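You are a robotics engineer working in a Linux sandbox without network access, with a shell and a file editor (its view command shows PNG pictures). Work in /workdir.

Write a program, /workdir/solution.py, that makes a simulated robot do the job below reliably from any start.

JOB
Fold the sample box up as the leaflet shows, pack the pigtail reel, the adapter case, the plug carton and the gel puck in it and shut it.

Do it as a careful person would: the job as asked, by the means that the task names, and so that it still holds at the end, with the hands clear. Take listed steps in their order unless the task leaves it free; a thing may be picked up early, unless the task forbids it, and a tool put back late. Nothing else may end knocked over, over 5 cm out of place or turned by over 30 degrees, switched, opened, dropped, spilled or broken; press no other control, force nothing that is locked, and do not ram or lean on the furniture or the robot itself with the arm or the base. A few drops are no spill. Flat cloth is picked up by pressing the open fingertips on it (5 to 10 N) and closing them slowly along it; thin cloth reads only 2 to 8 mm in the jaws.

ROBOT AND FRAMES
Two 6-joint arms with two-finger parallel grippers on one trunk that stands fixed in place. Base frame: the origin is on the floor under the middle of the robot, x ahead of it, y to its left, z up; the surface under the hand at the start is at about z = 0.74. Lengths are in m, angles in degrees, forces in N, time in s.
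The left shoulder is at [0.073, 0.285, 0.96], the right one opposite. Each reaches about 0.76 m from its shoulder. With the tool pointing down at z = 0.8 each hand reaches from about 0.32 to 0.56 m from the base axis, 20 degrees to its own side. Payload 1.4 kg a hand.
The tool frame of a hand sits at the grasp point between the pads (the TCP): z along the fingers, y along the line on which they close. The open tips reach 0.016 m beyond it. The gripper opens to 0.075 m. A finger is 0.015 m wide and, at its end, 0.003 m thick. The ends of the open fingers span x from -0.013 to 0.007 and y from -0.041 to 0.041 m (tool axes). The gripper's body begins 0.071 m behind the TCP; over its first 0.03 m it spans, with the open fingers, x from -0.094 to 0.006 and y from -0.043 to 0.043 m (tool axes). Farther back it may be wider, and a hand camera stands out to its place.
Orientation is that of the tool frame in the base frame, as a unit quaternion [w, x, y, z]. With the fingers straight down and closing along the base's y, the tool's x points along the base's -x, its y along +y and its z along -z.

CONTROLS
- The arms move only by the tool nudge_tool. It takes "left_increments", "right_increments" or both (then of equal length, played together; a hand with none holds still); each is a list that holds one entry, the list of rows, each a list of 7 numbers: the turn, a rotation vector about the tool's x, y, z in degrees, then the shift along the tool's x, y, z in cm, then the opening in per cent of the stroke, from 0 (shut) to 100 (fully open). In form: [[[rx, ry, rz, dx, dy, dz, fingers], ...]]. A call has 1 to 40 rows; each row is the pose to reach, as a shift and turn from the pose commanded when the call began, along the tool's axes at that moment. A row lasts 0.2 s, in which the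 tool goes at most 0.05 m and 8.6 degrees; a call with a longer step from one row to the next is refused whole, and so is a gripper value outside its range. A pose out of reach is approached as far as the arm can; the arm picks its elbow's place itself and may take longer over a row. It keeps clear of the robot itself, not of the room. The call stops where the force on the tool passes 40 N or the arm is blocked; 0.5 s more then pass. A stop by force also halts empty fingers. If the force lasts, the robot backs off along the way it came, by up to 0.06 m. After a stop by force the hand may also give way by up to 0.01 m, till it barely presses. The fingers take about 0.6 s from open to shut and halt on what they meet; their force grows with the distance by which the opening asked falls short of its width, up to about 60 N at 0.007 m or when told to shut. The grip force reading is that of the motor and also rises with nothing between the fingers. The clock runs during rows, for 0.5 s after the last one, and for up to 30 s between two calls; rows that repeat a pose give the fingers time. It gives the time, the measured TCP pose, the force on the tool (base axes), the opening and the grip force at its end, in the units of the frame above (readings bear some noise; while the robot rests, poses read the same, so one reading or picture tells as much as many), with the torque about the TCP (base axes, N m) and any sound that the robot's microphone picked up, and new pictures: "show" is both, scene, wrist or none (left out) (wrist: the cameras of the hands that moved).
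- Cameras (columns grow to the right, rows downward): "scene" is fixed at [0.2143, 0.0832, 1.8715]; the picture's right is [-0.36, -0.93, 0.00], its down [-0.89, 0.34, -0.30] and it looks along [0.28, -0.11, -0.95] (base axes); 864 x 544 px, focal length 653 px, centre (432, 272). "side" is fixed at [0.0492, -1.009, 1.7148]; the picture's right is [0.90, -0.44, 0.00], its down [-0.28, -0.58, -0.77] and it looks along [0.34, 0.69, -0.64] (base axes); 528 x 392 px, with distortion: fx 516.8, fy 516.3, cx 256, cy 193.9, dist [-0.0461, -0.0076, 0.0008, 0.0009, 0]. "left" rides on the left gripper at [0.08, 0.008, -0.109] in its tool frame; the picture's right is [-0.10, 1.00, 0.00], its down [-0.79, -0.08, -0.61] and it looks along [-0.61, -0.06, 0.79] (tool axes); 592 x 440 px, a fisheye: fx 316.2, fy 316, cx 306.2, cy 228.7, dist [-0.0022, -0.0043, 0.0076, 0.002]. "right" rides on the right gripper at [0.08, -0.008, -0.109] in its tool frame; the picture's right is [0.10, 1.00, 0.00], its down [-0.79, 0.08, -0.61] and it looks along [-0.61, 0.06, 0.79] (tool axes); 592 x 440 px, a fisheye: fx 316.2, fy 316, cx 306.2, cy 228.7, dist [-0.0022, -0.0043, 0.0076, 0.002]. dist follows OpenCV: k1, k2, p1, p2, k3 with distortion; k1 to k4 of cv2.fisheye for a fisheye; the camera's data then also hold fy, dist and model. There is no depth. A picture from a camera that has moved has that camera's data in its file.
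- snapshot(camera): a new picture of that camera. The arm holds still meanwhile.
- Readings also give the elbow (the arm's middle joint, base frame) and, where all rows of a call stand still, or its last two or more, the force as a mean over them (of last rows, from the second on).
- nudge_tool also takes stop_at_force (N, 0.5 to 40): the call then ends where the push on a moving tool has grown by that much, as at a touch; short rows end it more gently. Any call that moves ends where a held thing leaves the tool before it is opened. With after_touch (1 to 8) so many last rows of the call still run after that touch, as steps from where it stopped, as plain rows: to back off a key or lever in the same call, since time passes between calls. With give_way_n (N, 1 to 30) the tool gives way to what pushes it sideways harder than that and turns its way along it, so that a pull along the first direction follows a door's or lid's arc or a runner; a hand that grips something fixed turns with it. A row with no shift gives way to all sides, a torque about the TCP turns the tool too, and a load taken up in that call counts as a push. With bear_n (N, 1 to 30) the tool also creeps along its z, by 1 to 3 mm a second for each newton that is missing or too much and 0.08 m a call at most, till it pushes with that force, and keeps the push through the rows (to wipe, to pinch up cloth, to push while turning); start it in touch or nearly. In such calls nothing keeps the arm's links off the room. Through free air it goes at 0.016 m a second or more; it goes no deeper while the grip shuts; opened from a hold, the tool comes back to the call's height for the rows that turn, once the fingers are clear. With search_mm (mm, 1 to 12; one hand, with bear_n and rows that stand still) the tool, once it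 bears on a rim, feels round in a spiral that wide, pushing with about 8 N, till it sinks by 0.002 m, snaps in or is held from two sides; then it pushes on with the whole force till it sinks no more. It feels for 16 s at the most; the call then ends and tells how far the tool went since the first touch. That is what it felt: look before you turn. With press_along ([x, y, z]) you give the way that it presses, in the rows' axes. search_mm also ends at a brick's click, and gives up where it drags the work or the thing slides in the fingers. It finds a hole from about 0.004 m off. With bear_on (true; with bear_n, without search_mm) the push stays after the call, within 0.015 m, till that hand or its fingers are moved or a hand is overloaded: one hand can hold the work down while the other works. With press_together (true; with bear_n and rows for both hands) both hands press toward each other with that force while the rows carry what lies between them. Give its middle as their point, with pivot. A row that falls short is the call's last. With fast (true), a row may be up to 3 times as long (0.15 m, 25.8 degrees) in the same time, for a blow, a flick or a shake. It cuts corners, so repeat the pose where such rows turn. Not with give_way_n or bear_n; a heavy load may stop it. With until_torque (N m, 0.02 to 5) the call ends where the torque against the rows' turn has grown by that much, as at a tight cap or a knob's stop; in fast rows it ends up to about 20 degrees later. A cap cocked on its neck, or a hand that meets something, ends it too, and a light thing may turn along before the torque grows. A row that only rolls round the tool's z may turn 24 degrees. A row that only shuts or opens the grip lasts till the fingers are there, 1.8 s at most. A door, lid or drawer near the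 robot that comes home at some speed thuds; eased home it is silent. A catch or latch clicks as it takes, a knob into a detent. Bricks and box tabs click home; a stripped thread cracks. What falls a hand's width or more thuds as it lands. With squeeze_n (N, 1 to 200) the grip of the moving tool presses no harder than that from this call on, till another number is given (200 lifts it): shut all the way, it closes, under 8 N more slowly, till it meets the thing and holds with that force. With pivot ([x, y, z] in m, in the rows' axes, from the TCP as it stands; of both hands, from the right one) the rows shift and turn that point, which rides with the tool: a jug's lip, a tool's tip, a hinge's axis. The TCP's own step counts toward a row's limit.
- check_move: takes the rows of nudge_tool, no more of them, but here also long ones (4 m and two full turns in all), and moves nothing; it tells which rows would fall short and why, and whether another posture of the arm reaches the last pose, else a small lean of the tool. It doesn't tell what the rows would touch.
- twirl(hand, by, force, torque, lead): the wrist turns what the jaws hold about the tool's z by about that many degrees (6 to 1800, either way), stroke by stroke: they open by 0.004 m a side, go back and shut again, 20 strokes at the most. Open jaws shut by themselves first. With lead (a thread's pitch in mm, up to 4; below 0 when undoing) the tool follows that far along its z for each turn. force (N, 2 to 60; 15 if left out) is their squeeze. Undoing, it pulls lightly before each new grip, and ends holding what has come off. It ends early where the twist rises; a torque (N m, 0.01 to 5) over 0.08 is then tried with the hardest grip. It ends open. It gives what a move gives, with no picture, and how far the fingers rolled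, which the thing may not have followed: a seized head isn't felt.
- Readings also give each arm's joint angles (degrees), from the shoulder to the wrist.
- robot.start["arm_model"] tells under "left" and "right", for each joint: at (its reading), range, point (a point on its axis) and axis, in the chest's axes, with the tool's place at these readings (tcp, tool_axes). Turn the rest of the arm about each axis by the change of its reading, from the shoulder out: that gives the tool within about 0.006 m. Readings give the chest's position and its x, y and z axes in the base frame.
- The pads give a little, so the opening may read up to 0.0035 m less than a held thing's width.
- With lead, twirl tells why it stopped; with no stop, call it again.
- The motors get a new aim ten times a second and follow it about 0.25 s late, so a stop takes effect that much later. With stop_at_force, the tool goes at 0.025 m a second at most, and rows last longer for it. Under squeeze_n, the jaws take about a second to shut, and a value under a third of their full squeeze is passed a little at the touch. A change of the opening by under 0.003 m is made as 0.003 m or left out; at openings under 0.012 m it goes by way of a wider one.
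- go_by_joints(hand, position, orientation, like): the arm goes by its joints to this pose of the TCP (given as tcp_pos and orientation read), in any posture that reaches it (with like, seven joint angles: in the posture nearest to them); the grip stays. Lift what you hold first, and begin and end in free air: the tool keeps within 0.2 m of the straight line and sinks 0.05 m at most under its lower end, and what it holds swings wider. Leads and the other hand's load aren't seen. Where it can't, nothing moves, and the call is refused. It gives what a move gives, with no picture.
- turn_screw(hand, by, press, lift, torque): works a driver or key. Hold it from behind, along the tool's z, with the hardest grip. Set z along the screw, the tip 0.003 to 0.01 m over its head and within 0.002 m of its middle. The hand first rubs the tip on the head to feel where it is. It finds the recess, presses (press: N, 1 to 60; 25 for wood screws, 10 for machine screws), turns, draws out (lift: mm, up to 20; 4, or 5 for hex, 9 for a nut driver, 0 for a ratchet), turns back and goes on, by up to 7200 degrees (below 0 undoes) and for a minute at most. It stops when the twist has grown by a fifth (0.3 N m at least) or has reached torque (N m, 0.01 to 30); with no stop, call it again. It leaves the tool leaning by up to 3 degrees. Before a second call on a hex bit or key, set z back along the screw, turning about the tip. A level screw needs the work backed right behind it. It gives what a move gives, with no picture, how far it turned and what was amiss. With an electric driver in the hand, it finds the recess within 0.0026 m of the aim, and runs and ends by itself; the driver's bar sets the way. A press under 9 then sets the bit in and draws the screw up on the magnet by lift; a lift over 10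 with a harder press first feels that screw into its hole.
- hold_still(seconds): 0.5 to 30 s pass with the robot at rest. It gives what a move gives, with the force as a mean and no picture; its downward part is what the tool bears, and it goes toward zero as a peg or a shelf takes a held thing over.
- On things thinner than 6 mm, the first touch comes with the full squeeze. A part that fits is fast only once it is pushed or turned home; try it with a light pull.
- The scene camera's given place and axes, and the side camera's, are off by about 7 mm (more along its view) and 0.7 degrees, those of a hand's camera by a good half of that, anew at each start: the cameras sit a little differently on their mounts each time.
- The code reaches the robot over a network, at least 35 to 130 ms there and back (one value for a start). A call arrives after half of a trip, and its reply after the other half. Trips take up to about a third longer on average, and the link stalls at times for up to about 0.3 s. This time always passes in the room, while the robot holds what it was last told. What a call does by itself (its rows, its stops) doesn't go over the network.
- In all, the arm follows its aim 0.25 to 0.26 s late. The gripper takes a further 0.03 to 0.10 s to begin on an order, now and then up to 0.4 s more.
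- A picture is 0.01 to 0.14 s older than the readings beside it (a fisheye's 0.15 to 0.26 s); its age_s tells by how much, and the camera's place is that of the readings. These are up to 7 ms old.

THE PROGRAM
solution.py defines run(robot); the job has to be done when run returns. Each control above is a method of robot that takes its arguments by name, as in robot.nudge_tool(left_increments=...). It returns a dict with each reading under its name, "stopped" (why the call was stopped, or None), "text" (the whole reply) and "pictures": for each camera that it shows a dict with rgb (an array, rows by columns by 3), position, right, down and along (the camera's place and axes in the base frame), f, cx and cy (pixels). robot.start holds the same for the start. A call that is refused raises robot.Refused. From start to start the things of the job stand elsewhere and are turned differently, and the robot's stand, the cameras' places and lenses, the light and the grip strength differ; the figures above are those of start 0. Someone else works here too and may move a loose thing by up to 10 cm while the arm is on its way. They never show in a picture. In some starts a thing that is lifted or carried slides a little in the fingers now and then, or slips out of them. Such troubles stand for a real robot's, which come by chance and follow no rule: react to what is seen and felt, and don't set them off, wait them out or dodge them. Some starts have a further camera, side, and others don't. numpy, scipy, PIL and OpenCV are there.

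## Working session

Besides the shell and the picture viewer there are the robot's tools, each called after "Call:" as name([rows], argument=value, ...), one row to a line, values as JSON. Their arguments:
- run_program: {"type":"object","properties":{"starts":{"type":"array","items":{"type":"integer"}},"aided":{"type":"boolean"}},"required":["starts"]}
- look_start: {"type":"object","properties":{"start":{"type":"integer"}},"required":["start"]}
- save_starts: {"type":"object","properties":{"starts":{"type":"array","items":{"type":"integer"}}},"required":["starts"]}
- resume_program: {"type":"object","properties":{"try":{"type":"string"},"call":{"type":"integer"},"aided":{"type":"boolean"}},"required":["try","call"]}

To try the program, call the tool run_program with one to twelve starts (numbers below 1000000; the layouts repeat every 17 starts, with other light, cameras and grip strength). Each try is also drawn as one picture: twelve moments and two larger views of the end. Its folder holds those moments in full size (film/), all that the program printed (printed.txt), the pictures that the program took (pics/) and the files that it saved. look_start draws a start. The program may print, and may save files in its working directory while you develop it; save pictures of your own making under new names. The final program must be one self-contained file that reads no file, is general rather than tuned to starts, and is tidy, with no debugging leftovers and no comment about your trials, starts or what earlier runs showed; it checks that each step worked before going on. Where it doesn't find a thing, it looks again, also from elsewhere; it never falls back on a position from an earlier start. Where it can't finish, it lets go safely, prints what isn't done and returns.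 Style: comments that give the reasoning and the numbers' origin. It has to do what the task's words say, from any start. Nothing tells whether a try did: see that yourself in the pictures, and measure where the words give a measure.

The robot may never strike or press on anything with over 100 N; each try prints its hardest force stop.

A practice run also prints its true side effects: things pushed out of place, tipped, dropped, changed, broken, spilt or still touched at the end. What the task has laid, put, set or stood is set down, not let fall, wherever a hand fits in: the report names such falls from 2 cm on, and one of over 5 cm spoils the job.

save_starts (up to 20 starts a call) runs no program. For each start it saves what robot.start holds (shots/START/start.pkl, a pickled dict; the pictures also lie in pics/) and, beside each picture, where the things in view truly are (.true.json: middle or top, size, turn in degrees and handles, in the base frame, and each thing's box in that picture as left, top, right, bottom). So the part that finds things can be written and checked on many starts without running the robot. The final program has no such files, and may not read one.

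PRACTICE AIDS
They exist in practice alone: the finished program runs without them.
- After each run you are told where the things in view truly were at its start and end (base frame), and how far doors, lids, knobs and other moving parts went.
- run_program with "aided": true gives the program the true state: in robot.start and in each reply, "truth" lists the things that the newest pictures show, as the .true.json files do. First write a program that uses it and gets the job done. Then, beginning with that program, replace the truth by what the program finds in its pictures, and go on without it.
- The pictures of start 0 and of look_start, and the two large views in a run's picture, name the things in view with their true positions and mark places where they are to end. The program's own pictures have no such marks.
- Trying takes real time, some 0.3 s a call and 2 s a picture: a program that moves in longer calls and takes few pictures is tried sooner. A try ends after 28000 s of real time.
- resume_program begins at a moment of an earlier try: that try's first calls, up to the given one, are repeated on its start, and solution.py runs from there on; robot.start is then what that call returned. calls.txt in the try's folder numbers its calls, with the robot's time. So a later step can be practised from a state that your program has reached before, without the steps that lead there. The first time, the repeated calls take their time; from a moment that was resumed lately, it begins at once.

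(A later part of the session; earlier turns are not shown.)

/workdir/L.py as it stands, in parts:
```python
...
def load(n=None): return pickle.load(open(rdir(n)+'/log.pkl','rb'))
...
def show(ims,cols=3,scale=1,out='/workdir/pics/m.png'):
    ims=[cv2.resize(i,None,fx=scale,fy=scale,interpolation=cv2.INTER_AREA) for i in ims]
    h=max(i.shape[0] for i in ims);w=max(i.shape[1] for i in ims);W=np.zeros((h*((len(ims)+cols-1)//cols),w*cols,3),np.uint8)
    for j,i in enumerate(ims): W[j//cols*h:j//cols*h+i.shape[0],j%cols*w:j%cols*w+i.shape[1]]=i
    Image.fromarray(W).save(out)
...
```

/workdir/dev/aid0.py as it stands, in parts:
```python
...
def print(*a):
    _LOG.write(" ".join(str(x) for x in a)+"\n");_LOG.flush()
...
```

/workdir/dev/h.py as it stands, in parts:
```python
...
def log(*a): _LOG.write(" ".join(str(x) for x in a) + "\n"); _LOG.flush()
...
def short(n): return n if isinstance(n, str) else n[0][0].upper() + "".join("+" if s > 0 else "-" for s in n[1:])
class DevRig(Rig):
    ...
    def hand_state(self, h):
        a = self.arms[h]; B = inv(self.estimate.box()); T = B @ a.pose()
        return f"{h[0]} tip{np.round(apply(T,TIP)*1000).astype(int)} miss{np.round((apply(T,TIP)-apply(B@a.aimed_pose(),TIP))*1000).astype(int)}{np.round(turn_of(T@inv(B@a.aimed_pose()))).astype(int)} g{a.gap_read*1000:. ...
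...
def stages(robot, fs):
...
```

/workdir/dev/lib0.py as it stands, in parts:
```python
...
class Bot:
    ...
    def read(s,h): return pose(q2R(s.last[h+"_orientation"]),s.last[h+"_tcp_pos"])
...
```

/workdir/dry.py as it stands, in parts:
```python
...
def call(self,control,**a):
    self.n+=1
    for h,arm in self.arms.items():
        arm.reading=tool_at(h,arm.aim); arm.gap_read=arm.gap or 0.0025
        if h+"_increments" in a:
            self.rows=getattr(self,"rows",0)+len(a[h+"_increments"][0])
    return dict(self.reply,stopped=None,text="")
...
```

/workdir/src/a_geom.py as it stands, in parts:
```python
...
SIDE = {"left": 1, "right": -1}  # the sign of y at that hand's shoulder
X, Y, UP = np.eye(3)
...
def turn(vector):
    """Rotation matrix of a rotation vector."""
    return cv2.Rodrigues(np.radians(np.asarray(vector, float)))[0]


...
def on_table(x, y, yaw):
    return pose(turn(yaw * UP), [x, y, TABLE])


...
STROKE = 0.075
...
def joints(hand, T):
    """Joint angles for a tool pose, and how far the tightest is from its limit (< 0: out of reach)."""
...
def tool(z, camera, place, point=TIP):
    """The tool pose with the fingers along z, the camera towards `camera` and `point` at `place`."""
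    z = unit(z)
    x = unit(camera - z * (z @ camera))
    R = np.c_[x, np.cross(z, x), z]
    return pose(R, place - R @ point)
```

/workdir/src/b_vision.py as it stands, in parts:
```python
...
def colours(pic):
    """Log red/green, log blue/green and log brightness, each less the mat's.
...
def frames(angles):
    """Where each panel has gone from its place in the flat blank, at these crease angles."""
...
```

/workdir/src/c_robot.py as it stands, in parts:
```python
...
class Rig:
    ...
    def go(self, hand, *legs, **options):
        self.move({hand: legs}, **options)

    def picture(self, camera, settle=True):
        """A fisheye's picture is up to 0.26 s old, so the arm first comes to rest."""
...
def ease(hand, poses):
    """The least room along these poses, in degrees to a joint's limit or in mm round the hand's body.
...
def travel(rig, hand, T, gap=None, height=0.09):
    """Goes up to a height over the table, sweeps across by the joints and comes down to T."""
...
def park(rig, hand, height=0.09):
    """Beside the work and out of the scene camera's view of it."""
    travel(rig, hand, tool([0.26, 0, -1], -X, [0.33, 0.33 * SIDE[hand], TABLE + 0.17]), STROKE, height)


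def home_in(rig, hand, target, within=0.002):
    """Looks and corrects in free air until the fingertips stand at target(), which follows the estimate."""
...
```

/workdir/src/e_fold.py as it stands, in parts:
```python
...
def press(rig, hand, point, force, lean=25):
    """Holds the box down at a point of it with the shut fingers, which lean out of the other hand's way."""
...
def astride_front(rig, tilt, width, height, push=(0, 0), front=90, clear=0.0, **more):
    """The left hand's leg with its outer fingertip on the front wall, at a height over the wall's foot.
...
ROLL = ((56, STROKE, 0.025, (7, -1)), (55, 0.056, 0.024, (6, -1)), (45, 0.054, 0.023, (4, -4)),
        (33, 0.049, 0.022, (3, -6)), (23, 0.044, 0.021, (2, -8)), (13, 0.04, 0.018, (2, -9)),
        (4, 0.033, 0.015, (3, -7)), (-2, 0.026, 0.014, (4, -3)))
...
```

View /workdir/pics/m.png

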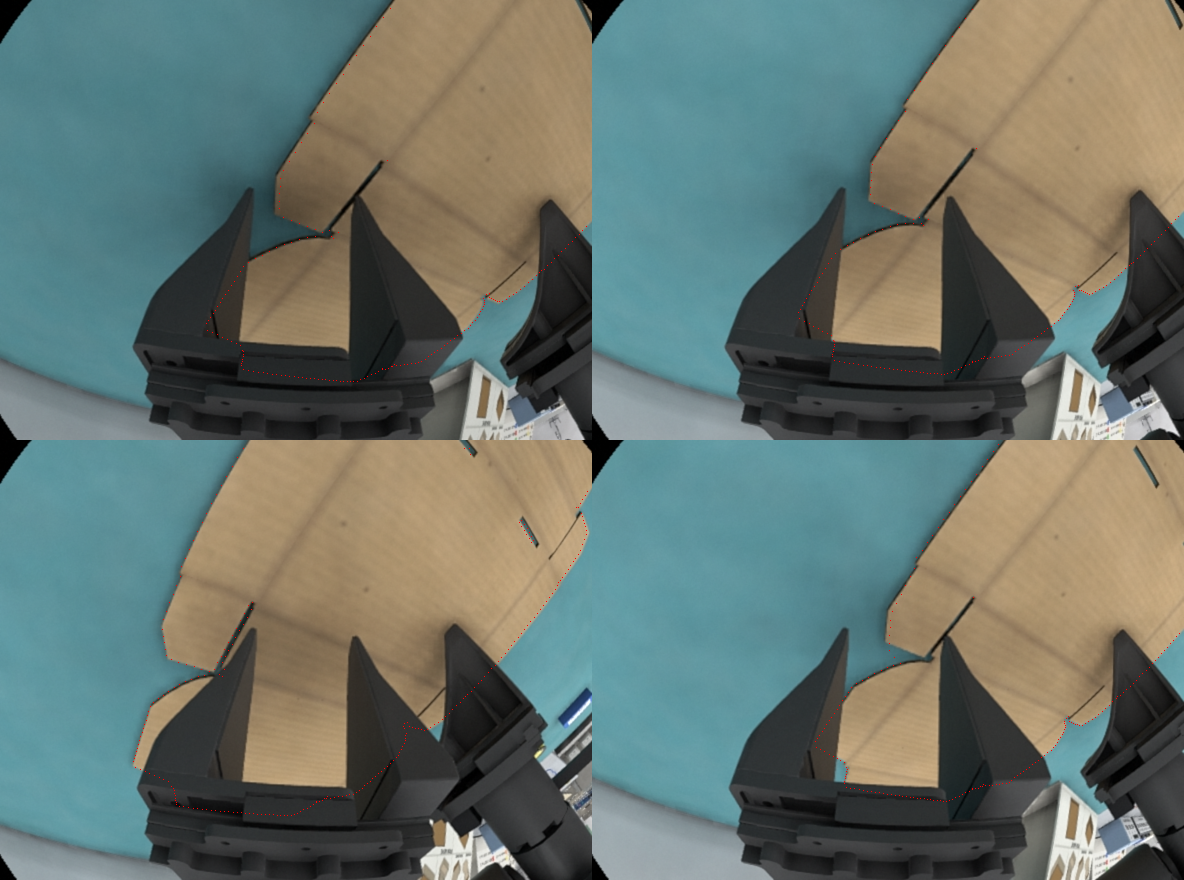

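```bash
cd /workdir && grep -v " look " runs/040_start8/log.txt | cut -c1-190 | head -24; cat > dev/f5.py <<'EOF'
C5 = ("front", "top", "inner", ("side", 1), ("side", -1), ("ear", 1, -1), ("ear", -1, -1))
def note(rig, hand, m, C=C5):
    rig.call("hold_still", seconds=.5); rig.picture(hand, False); log(f"[{rig.n}]", m, rig.hand_state(hand), " ".join(f"{short(c)}={rig.true.get(c, np.nan):.0f}" for c in C), rig.tbox["centre"], rig.tbox["yaw"], rig.tbox["tilt"])
def s_roll(rig):
    def before(): return astride_front(rig, 56, STROKE, 0.034, front=40, clear=0.012).pose
    park(rig, "left"); press(rig, "right", (0, 0.06), 22, 35)
    travel(rig, "left", before(), STROKE, 0.11); home_in(rig, "left", before, 0.004); note(rig, "left", "before")
    rig.go("left", astride_front(rig, 56, STROKE, 0.034, (3, 2), front=60)); note(rig, "left", "60")
    for stage in ROLL:
        rig.go("left", astride_front(rig, *stage, wait=2), sliding=True, squeeze_n=25); note(rig, "left", stage)
def run(robot): stages(robot, [("curl", None), ("roll", s_roll)])
EOF
./mk f5; echo "043_start8 curl" > resume.txt; python3 dry.py
```

```text
[(56, 75), (56, 75), (55, 56), (45, 54), (33, 49), (23, 44), (13, 40), (4, 33), (-2, 26)]
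0 l tip[  0 -71  61] miss[ 0  2 -1][0 0 0] g74.8/1 F[-1 -1 -2] [66, 54, 1, 78, 81, 83, 84] [0.39, 0.029, 0.741] 0
1 l tip[  3 -55  56] miss[ 2  1 -2][0 0 0] g74.8/2 F[ 1 -4  1] [91, 50, 1, 78, 81, 102, 98] [0.39, 0.029, 0.741] 0
2 l tip[  3 -60  46] miss[ 3  2 -3][-1  0  0] g56.7/1 F[ 2 -3  1] [92, 52, 1, 78, 81, 103, 99] [0.39, 0.029, 0.741] 0
3 l tip[  2 -58  42] miss[ 2  1 -2][ 0  0 -1] g53.8/1 F[ 1 -2  1] [92, 59, 8, 80, 83, 106, 100] [0.39, 0.029, 0.741] 0
4 l tip[  1 -58  36] miss[ 1 -1 -1][0 0 0] g49.8/0 F[ 2 -1  3] [91, 74, 10, 86, 86, 108, 100] [0.39, 0.028, 0.741] 0
5 l tip[  1 -57  28] miss[ 1  1 -3][1 0 0] g46.0/0 F[ 0 -2  7] [91, 88, 13, 92, 90, 107, 100] [0.39, 0.028, 0.741] 0
[344] !! stopped in row 4 (left hand): the held thing left the tool; the commanded pose is now the measured one ['stopped in row 4 (left hand): the held thing left the tool; the commanded po
6 l tip[  1 -57  31] miss[1 1 7][0 0 0] g40.1/1 F[ 3 -5 13] [91, 86, 19, 92, 90, 104, 98] [0.39, 0.028, 0.741] 0
7 l tip[  2 -60  17] miss[ 2  1 -1][0 0 0] g31.9/3 F[ 1 -3  6] [91, 98, 41, 90, 90, 91, 91] [0.39, 0.028, 0.741] 0
[351] !! stopped in row 3 (left hand): the held thing left the tool; the commanded pose is now the measured one ['stopped in row 3 (left hand): the held thing left the tool; the commanded po
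8 l tip[  2 -62  15] miss[2 3 0][1 0 0] g25.8/5 F[ 2 -6  3] [90, 98, 53, 90, 90, 90, 90] [0.39, 0.028, 0.741] 0
(2, 40) l tip[  1 -67  16] miss[1 2 0][1 0 0] g17.2/33 F[ 0 -4  0] [88, 85, 79, 89, 89, 90, 90] [0.391, 0.028, 0.742] 0
(6, 40) l tip[  1 -69  16] miss[1 3 0][1 0 0] g12.2/32 F[-2 -2  2] [89, 72, 102, 88, 88, 90, 90] [0.391, 0.028, 0.741] 0
(6, 200) l tip[  1 -70  16] miss[1 3 0][1 0 0] g10.5/61 F[-4  3  1] [90, 70, 108, 88, 88, 90, 90] [0.391, 0.028, 0.741] 0
(-2, 30) l tip[  1 -71  16] miss[1 2 0][1 0 0] g8.8/26 F[ 0 -4  2] [90, 72, 108, 88, 88, 90, 90] [0.391, 0.028, 0.741] 0
(0, 10) l tip[  1 -71  16] miss[1 2 0][1 0 0] g9.0/14 F[-1 -1  1] [90, 72, 108, 88, 88, 90, 90] [0.391, 0.028, 0.741] 0
let go l tip[  0 -71  16] miss[0 2 1][1 0 0] g30.0/0 F[-2  0  0] [90, 70, 108, 88, 88, 90, 90] [0.391, 0.028, 0.741] 0
=== mark roll call 373 t=541
easiest right (0, -1) 45
mark roll 345 78
```

Call:
resume_program(try="043_start8", call=322, aided=true)

```text
start 8: the program ran to its end; ended at 528 s after 41 calls; force stops 0; side effects: wb box is still touched; wb box front is still touched; wb box inner is still touched; picture: runs/055_start8/film.png
truly, at the start (base frame, m): sample box middle [0.405, -0.031, 0.741], turned -89.0 degrees; pigtail reel middle [0.48, 0.312, 0.75], turned 4.0 degrees; sample box inside top [0.406, -0.031, 0.743], turned -89.0 degrees; adapter case middle [0.579, -0.227, 0.75], turned -121.0 degrees; plug carton middle [0.269, 0.209, 0.749], turned -17.0 degrees; gel puck middle [0.45, -0.275, 0.749], turned 174.0 degrees; sample box left front ear middle [0.302, 0.082, 0.741], turned to -0.0 degrees (shut 90.0, open 0.0); sample box left side middle [0.403, 0.083, 0.741], turned to 0.0 degrees (shut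 90.0, open 0.0); sample box front wall middle [0.305, -0.032, 0.741], turned to -0.0 degrees (shut 90.0, open 0.0); sample box wall top middle [0.279, -0.032, 0.741], turned to -0.0 degrees (shut 90.0, open 0.0); sample box inner wall middle [0.254, -0.032, 0.741], turned to 0.0 degrees (shut 90.0, open 0.0); sample box left back ear middle [0.502, 0.084, 0.741], turned to 0.0 degrees (shut 90.0, open 0.0); sample box back wall middle [0.504, -0.03, 0.741], turned to -0.0 degrees (shut 90.0, open 0.0); sample box right front ear middle [0.304, -0.146, 0.741], turned to -0.0 degrees (shut 90.0, open 0.0); sample box left lid wing middle [0.6, 0.076, 0.741], turned to 0.0 degrees (shut 90.0, open 0.0); sample box right side middle [0.406, -0.145, 0.741], turned to 0.0 degrees (shut 90.0, open 0.0)
truly, at the end (base frame, m): sample box middle [0.388, 0.04, 0.741], turned -178.0 degrees; pigtail reel middle [0.358, 0.448, 0.75], turned 16.0 degrees; sample box inside top [0.388, 0.038, 0.743], turned -178.0 degrees; adapter case middle [0.459, -0.446, 0.75], turned -180.0 degrees; plug carton middle [0.463, 0.48, 0.749], turned 0.0 degrees; gel puck middle [0.365, -0.446, 0.749], turned 85.0 degrees; sample box wall top middle [0.385, 0.112, 0.787], turned to 77.6 degrees (shut 90.0, open 0.0); sample box inner wall middle [0.386, 0.088, 0.781], turned to 30.3 degrees (shut 90.0, open 0.0); sample box back wall middle [0.391, -0.059, 0.741], turned to 0.0 degrees (shut 90.0, open 0.0); sample box front wall middle [0.385, 0.116, 0.764], turned to 91.2 degrees (shut 90.0, open 0.0); sample box left back ear middle [0.456, -0.035, 0.763], turned to 81.6 degrees (shut 90.0, open 0.0); sample box right back ear middle [0.325, -0.039, 0.763], turned to 81.3 degrees (shut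 90.0, open 0.0); sample box left front ear middle [0.449, 0.107, 0.763], turned to 107.3 degrees (shut 90.0, open 0.0); sample box right front ear middle [0.322, 0.103, 0.763], turned to 107.3 degrees (shut 90.0, open 0.0); sample box left side middle [0.478, 0.043, 0.764], turned to 91.8 degrees (shut 90.0, open 0.0); sample box right side middle [0.297, 0.037, 0.764], turned to 91.8 degrees (shut 90.0, open 0.0)
truly, parts that move: sample box left front ear turns from 90 (shut) to 0 (open) degrees: -0 at the start, -2.2 to 139.7 on the way, 107.3 at the end; sample box left side turns from 90 (shut) to 0 (open) degrees: 0 at the start, 0 to 136.1 on the way, 91.8 at the end; sample box front wall turns from 90 (shut) to 0 (open) degrees: -0 at the start, -0 to 93.2 on the way, 91.2 at the end; sample box wall top turns from 90 (shut) to 0 (open) degrees: -0 at the start, -0.5 to 101.3 on the way, 77.6 at the end; sample box inner wall turns from 90 (shut) to 0 (open) degrees: 0 at the start, 0 to 30.3 on the way, 30.3 at the end; sample box left back ear turns from 90 (shut) to 0 (open) degrees: 0 at the start, -1.2 to 139.9 on the way, 81.6 at the end; sample box back wall turns from 90 (shut) to 0 (open) degrees: -0 at the start, -0.2 to 2.4 on the way, 0 at the end; sample box right front ear turns from 90 (shut) to 0 (open) degrees: -0 at the start, -2.9 to 139.3 on the way, 107.3 at the end
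```

```bash
cd /workdir && ./lg | cut -c1-200
```

```text
[326] look right n81 r tip[-3 62 18] miss[ 1  3 -2][0 0 0] g0.0/46 F[0 0 1] box 0.386 0.040 1 y-178 t0 e[-2  0 -1]-2 front=35/33 top=58/63 inner=3/0 S+=78/78 E+-=81/82 E++=81/83 S-=77/77 E--=81/83 E-+
[330] look left n153 l tip[  2 -97  44] miss[ 3 -3 -2][0 0 0] g75.0/0 F[0 0 2] box 0.387 0.041 0 y-178 t0 e[-2 -3  0]-2 
[333] look left n156 l tip[  1 -92  43] miss[ 2 -2 -1][-1  0  0] g75.0/0 F[1 0 0] box 0.387 0.041 0 y-178 t0 e[-2 -3  0]-2 front=35/35
[335] before l tip[  1 -92  43] miss[ 2 -2 -1][-1  0  0] g75.0/0 F[ 2 -1  0] front=35 top=58 inner=3 S+=78 S-=79 E+-=81 E--=81 [0.387, 0.041, 0.741] -178.0 0
[338] 60 l tip[  2 -69  63] miss[1 4 3][0 0 0] g75.0/0 F[ 0 -2 -3] front=68 top=58 inner=3 S+=77 S-=79 E+-=83 E--=84 [0.388, 0.041, 0.741] -178.0 0
[341] (56, 0.075, 0.025, (7, -1)) l tip[  0 -55  59] miss[0 2 1][0 0 0] g75.0/0 F[ 2 -6  1] front=91 top=51 inner=3 S+=77 S-=79 E+-=103 E--=101 [0.388, 0.041, 0.741] -178.0 0
[344] (55, 0.056, 0.024, (6, -1)) l tip[  2 -60  45] miss[ 2  2 -3][0 0 0] g56.1/1 F[ 2 -2  1] front=90 top=52 inner=3 S+=78 S-=79 E+-=102 E--=101 [0.388, 0.041, 0.741] -178.0 0
[347] (45, 0.054, 0.023, (4, -4)) l tip[  2 -57  44] miss[2 2 1][1 0 0] g53.1/0 F[ 1 -2  1] front=93 top=55 inner=7 S+=79 S-=79 E+-=107 E--=107 [0.388, 0.04, 0.741] -178.0 0
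[350] (33, 0.049, 0.022, (3, -6)) l tip[  2 -59  43] miss[ 2 -1  6][ 0 -1  0] g49.1/0 F[ 0 -5  7] front=93 top=60 inner=12 S+=81 S-=81 E+-=110 E--=109 [0.388, 0.04, 0.741] -178.0 0
[353] (23, 0.044, 0.021, (2, -8)) l tip[  2 -59  40] miss[ 2 -1  9][ 1 -2  0] g45.1/1 F[ 1 -6 12] front=92 top=68 inner=15 S+=84 S-=84 E+-=111 E--=111 [0.388, 0.04, 0.741] -178.0 0
[356] (13, 0.04, 0.018, (2, -9)) l tip[  1 -57  34] miss[ 1  2 10][ 2 -1  0] g41.2/0 F[ 2 -5 14] front=92 top=84 inner=15 S+=92 S-=92 E+-=112 E--=112 [0.388, 0.04, 0.741] -178.0 0
[359] (4, 0.033, 0.015, (3, -7)) l tip[  1 -56  36] miss[ 1  5 18][ 3 -1  0] g38.4/22 F[ 2 -7 18] front=91 top=82 inner=20 S+=92 S-=92 E+-=110 E--=110 [0.388, 0.04, 0.741] -178.0 0
[362] (-2, 0.026, 0.014, (4, -3)) l tip[  1 -56  37] miss[ 1  9 22][ 3 -1  0] g36.7/20 F[ 3 -6 14] front=91 top=79 inner=27 S+=92 S-=92 E+-=108 E--=108 [0.388, 0.04, 0.741] -178.0 0
=== mark roll call 363 t=528
```

```bash
cd /workdir && grep -E "held|state" runs/043_start[348]/log.txt | head -24 | cut -c1-170; cat > t.py <<'EOF'
exec(open('L.py').read())
for hand,s in (("right",1),("left",-1)):
  for dx,dy,dyaw in ((0,0,0),(0,.05,0),(0,.1,0),(0,.05,10),(0,.05,20),(0,.1,10),(-.04,.05,0),(-.04,.05,10),(.03,.05,10),(0,0,10),(0,0,20)):
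    B0=on_table(.385,-.045,-93); B=on_table(.385+dx,-.045+dy*SIDE[hand],-93-dyaw*SIDE[hand])
    out=[]
    for top in (139,150,156):
        best=None
        for lean in range(-40,41,5):
            for flip in (-1,1):
                z=turn(lean*UP)@(-s*X); G=tool(z,flip*np.cross(UP,z),np.array([.1135*s,.103,.0015]))
                P=[b@frames({("side",s):a})["side",s]@G for b,a in ((B0,35),(B,90),(B,top))]
                e=ease(hand,P)
                if best is None or e>best[0]: best=(round(e),lean,flip,[round(ease(hand,[T])) for T in P],np.round(joints(hand,P[-1])[0]).astype(int).tolist())
        out.append(best[:4] if top!=150 else best)
    print(hand,dx,dy,dyaw,*out)
EOF
python3 t.py
```

```text
runs/043_start3/log.txt:[112] held: r tip[ 69 105  20] miss[-5  3  4][1 1 0] g2.1/51 F[ 2 -1  5] box 0.392 -0.023 1 y-100 t0 e[ 7  2 -1]2 S+=137/35 E+-=-3/0
runs/043_start3/log.txt:[117] state: box 0.386 -0.026 1 y-100 t0 e[ 5  5 -1]1 
runs/043_start3/log.txt:[160] held: l tip[-69 106  19] miss[5 3 3][ 1 -2  0] g2.1/51 F[-3 -2  4] box 0.383 -0.032 1 y-99 t0 e[ 6 11 -1]0 S-=136/35 E--=-2/0
runs/043_start3/log.txt:[165] state: box 0.379 -0.028 1 y-100 t0 e[ 5  6 -1]2 
runs/043_start4/log.txt:[110] held: r tip[ -70 -104   19] miss[ 5 -1  3][-1 -1  0] g2.2/52 F[-2  1  5] box 0.392 -0.058 2 y80 t1 e[13 -3 -2]-1 back=-2/-0 S-=138/35 E--=-2
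runs/043_start4/log.txt:[115] state: box 0.389 -0.060 1 y78 t0 e[11 -2 -1]0 
runs/043_start4/log.txt:[157] held: l tip[  69 -107   22] miss[-5 -4  6][-1  1  0] g2.2/52 F[2 1 5] box 0.385 -0.062 1 y78 t0 e[15  0 -1]-0 S+=137/35 E++=-3/0
runs/043_start4/log.txt:[162] state: box 0.383 -0.060 1 y79 t0 e[14  1 -1]-1 
runs/043_start8/log.txt:[110] held: r tip[ 70 104  16] miss[-5  2  0][ 1  2 -1] g2.1/60 F[2 0 3] box 0.386 -0.038 0 y-95 t0 e[-4 -6  0]0 S+=137/35 E+-=-3/0
runs/043_start8/log.txt:[115] state: box 0.380 -0.041 1 y-95 t0 e[-1 -2 -1]-1 
runs/043_start8/log.txt:[161] held: l tip[-69 107  21] miss[6 4 5][ 1 -1  0] g2.7/16 F[-2 -1  5] box 0.379 -0.046 1 y-95 t0 e[-2  3 -1]-1 S+=80/79 S-=136/35 E--=-2/0
runs/043_start8/log.txt:[166] state: box 0.375 -0.043 1 y-94 t0 e[-1  0 -1]-1 
runs/043_start8/log.txt:[187] held: l tip[-78  51  25] miss[-1  0 -2][0 0 0] g2.1/60 F[2 0 0] box 0.375 -0.043 0 y-94 t0 e[-4 -1  0]-1 S-=80/80 E-+=140/11
runs/043_start8/log.txt:[192] state: box 0.375 -0.043 0 y-94 t0 e[-2  0  0]-1 
runs/043_start8/log.txt:[204] held: l tip[-77 -50  26] miss[0 1 0][ 0 -1  0] g2.1/60 F[-1  0  2] box 0.376 -0.042 0 y-95 t0 e[-3 -2  0]-0 E--=140/40
runs/043_start8/log.txt:[209] state: box 0.376 -0.042 0 y-95 t0 e[-3  0  0]-0 
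runs/043_start8/log.txt:[233] held: r tip[76 49 33] miss[-1 -1  6][ 0  0 -1] g2.1/60 F[-1 -1  3] box 0.376 -0.042 0 y-94 t0 e[-5 -1  0]-1 S+=80/79 E++=140/6
runs/043_start8/log.txt:[238] state: box 0.376 -0.042 0 y-94 t0 e[-3 -1  0]-1 
runs/043_start8/log.txt:[253] held: r tip[ 79 -49  26] miss[ 2  2 -1][0 0 0] g2.1/60 F[1 0 2] box 0.376 -0.043 0 y-95 t0 e[-6  2  0]-0 E+-=139/40
runs/043_start8/log.txt:[258] state: box 0.376 -0.043 0 y-95 t0 e[-5 -1  0]-1 
runs/043_start8/log.txt:[299] held: l tip[  6 -75  36] miss[-2 -1  2][1 0 0] g2.3/60 F[1 0 7] box 0.393 0.034 0 y-178 t0 e[1 0 0]-1 front=91/30 E+-=91/82 E--=91/83
runs/043_start8/log.txt:[304] state: box 0.393 0.037 1 y-178 t0 e[ 1  9 -1]-1 
runs/043_start8/log.txt:[316] held: l tip[   0 -107   26] miss[-1  1 -7][1 0 0] g2.5/26 F[ 1 -2  4] box 0.392 0.037 1 y-178 t0 e[ 2  5 -1]-1 front=21/57 top=101/0 inner=1
runs/043_start8/log.txt:[321] state: box 0.386 0.040 1 y-178 t0 e[ 1  1 -1]-1 
right 0 0 0 (15, -30, 1, [15, 66, 25]) (3, -35, 1, [12, 56, 3], [42, 79, 48, 67, 155, 34]) (-8, -35, 1, [12, 56, -8])
right 0 0.05 0 (18, -20, 1, [19, 64, 18]) (8, -25, 1, [17, 67, 8], [36, 80, 45, 75, 151, 36]) (-6, -30, 1, [15, 60, -6])
right 0 0.1 0 (20, -15, 1, [20, 57, 22]) (9, -20, 1, [19, 66, 9], [30, 75, 55, 68, 150, 32]) (-2, -20, 1, [19, 66, -2])
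right 0 0.05 10 (19, -20, 1, [19, 62, 30]) (9, -20, 1, [19, 62, 9], [37, 80, 43, 70, 151, 27]) (-4, -25, 1, [17, 71, -4])
right 0 0.05 20 (20, -15, 1, [20, 50, 32]) (11, -15, 1, [20, 50, 11], [39, 81, 42, 66, 151, 19]) (-1, -15, 1, [20, 50, -1])
right 0 0.1 10 (22, -10, 1, [22, 46, 22]) (11, -15, 1, [20, 55, 11], [32, 75, 54, 64, 150, 24]) (-1, -15, 1, [20, 55, -1])
right -0.04 0.05 0 (19, -20, 1, [19, 62, 23]) (8, -25, 1, [17, 56, 8], [39, 73, 62, 71, 150, 42]) (-4, -25, 1, [17, 56, -4])
right -0.04 0.05 10 (20, -15, 1, [20, 59, 24]) (9, -20, 1, [19, 67, 9], [40, 73, 60, 66, 150, 33]) (-2, -20, 1, [19, 67, -2])
right 0.03 0.05 10 (19, -20, 1, [19, 57, 21]) (8, -25, 1, [17, 67, 8], [36, 78, 49, 55, 153, 16]) (-4, -25, 1, [17, 67, -4])
right 0 0 10 (17, -25, 1, [17, 68, 27]) (6, -30, 1, [15, 68, 6], [43, 77, 50, 58, 154, 22]) (-6, -30, 1, [15, 68, -6])
right 0 0 20 (19, -20, 1, [19, 56, 21]) (8, -25, 1, [17, 66, 8], [45, 77, 51, 51, 153, 12]) (-4, -25, 1, [17, 66, -4])
left 0 0 0 (6, 40, -1, [6, 43, 11]) (-21, 40, -1, [6, 43, -21], [51, 95, 14, 80, 157, 30]) (-31, 30, 1, [-13, -31, -24])
left 0 0.05 0 (12, 35, -1, [12, 56, 20]) (1, 35, -1, [12, 56, 1], [47, 89, 27, 75, 155, 29]) (-11, 40, -1, [6, 43, -11])
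left 0 0.1 0 (17, 25, -1, [17, 69, 26]) (6, 30, -1, [15, 67, 6], [42, 78, 48, 64, 154, 28]) (-6, 30, -1, [15, 67, -6])
left 0 0.05 10 (15, 30, -1, [15, 68, 25]) (4, 30, -1, [15, 68, 4], [48, 86, 31, 64, 154, 18]) (-8, 35, -1, [12, 56, -8])
left 0 0.05 20 (17, 25, -1, [17, 61, 24]) (6, 30, -1, [15, 68, 6], [49, 75, 56, 34, 153, -1]) (-6, 30, -1, [15, 68, -6])
left 0 0.1 10 (19, 20, -1, [19, 58, 22]) (8, 25, -1, [17, 67, 8], [43, 78, 49, 57, 153, 17]) (-4, 25, -1, [17, 67, -4])
left -0.04 0.05 0 (15, 30, -1, [15, 64, 23]) (3, 35, -1, [12, 56, 3], [50, 80, 46, 71, 155, 37]) (-9, 35, -1, [12, 56, -9])
left -0.04 0.05 10 (17, 25, -1, [17, 68, 26]) (6, 30, -1, [15, 68, 6], [51, 78, 48, 62, 154, 26]) (-6, 30, -1, [15, 68, -6])
left 0.03 0.05 10 (12, 35, -1, [12, 56, 20]) (3, 35, -1, [12, 56, 3], [46, 80, 46, 41, 155, 3]) (-8, 35, -1, [12, 56, -8])
left 0 0 10 (10, 35, -1, [12, 56, 10]) (1, 40, -1, [6, 43, 1], [52, 82, 41, 44, 157, 7]) (-11, 40, -1, [6, 43, -11])
left 0 0 20 (12, 35, -1, [12, 56, 20]) (3, 35, -1, [12, 56, 3], [53, 81, 43, 36, 154, -3]) (-8, 35, -1, [12, 56, -8])
```

```bash
cd /workdir && cat > t.py <<'EOF'
exec(open('L.py').read())
def best(hand,places,point,into,leans):
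    b=-99
    for lean in leans:
        for flip in (-1,1):
            z=turn(lean*UP)@into; G=tool(z,flip*np.cross(UP,z),np.array([*point,.0015])); b=max(b,ease(hand,[P@G for P in places]))
    return round(b)
for x in (.37,.39,.41):
  for y in (-.06,-.03):
    row=[]
    for yaw in (-100,-95,-90,-85):
        B=on_table(x,y,yaw); r=[]
        for hand,s in (("right",1),("left",-1)):
            r.append(best(hand,[B@frames({("side",s):a})["side",s] for a in (35,90,128)],(.1135*s,.103),-s*X,range(-40,41,10)))
            for end,ahead in ((1,0),(-1,40)):
                r.append(best(hand,[B@frames({("side",s):90,("ear",s,end):a})["ear",s,end] for a in np.linspace(ahead,140,4)],(.1135*s,.103*end),-s*X,range(-20,21,10)))
        row.append(r)
    print(x,y,*row)
def evidence(c):
    a, b = c[..., 0], c[..., 1]
    card = (a > 0.42) & (a < 0.75) & (b < -0.14) & (b > -0.5)
    return card.astype(np.float32) - ((np.hypot(a, b) < 0.12) & (a != 0))
ims=[]
for f in ('054_start8/p592','054_start8/p641','050_start8/p551','043_start3/p165','043_start4/p162','043_start1/p088'):
    p=pickle.load(open(f'runs/{f}.pkl','rb'))[0]; e=evidence(colours(p)); im=p['rgb'].copy(); im[e>0]=im[e>0]//2+np.uint8([120,0,0]); im[e<0]=im[e<0]//2+np.uint8([0,0,120]); ims.append(cv2.resize(im,(592,440)))
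show(ims,3,.8)
EOF
python3 t.py
```

```text
0.37 -0.06 [19, 17, 13, 6, 6, 18] [19, 12, 17, 6, 11, 22] [19, 7, 16, 6, 16, 26] [19, 2, 9, 6, 21, 23]
0.37 -0.03 [15, 21, 13, 15, 3, 15] [16, 16, 22, 15, 8, 22] [19, 11, 16, 15, 13, 23] [19, 6, 14, 15, 18, 23]
0.39 -0.06 [17, 16, 24, 6, 0, 21] [19, 11, 21, 6, 7, 22] [19, 6, 16, 6, 14, 29] [19, 1, 13, 6, 20, 31]
0.39 -0.03 [15, 20, 26, 15, 1, 18] [15, 14, 25, 13, 6, 21] [15, 9, 18, 7, 11, 26] [16, 4, 18, 6, 17, 27]
0.41 -0.06 [15, 15, 30, 6, -2, 18] [15, 9, 25, 6, 3, 25] [18, 4, 22, 6, 8, 31] [19, -1, 17, 4, 14, 33]
0.41 -0.03 [15, 18, 30, 6, -3, 19] [15, 10, 29, 6, 5, 22] [15, 3, 22, 6, 10, 29] [15, -1, 21, 6, 15, 32]
```

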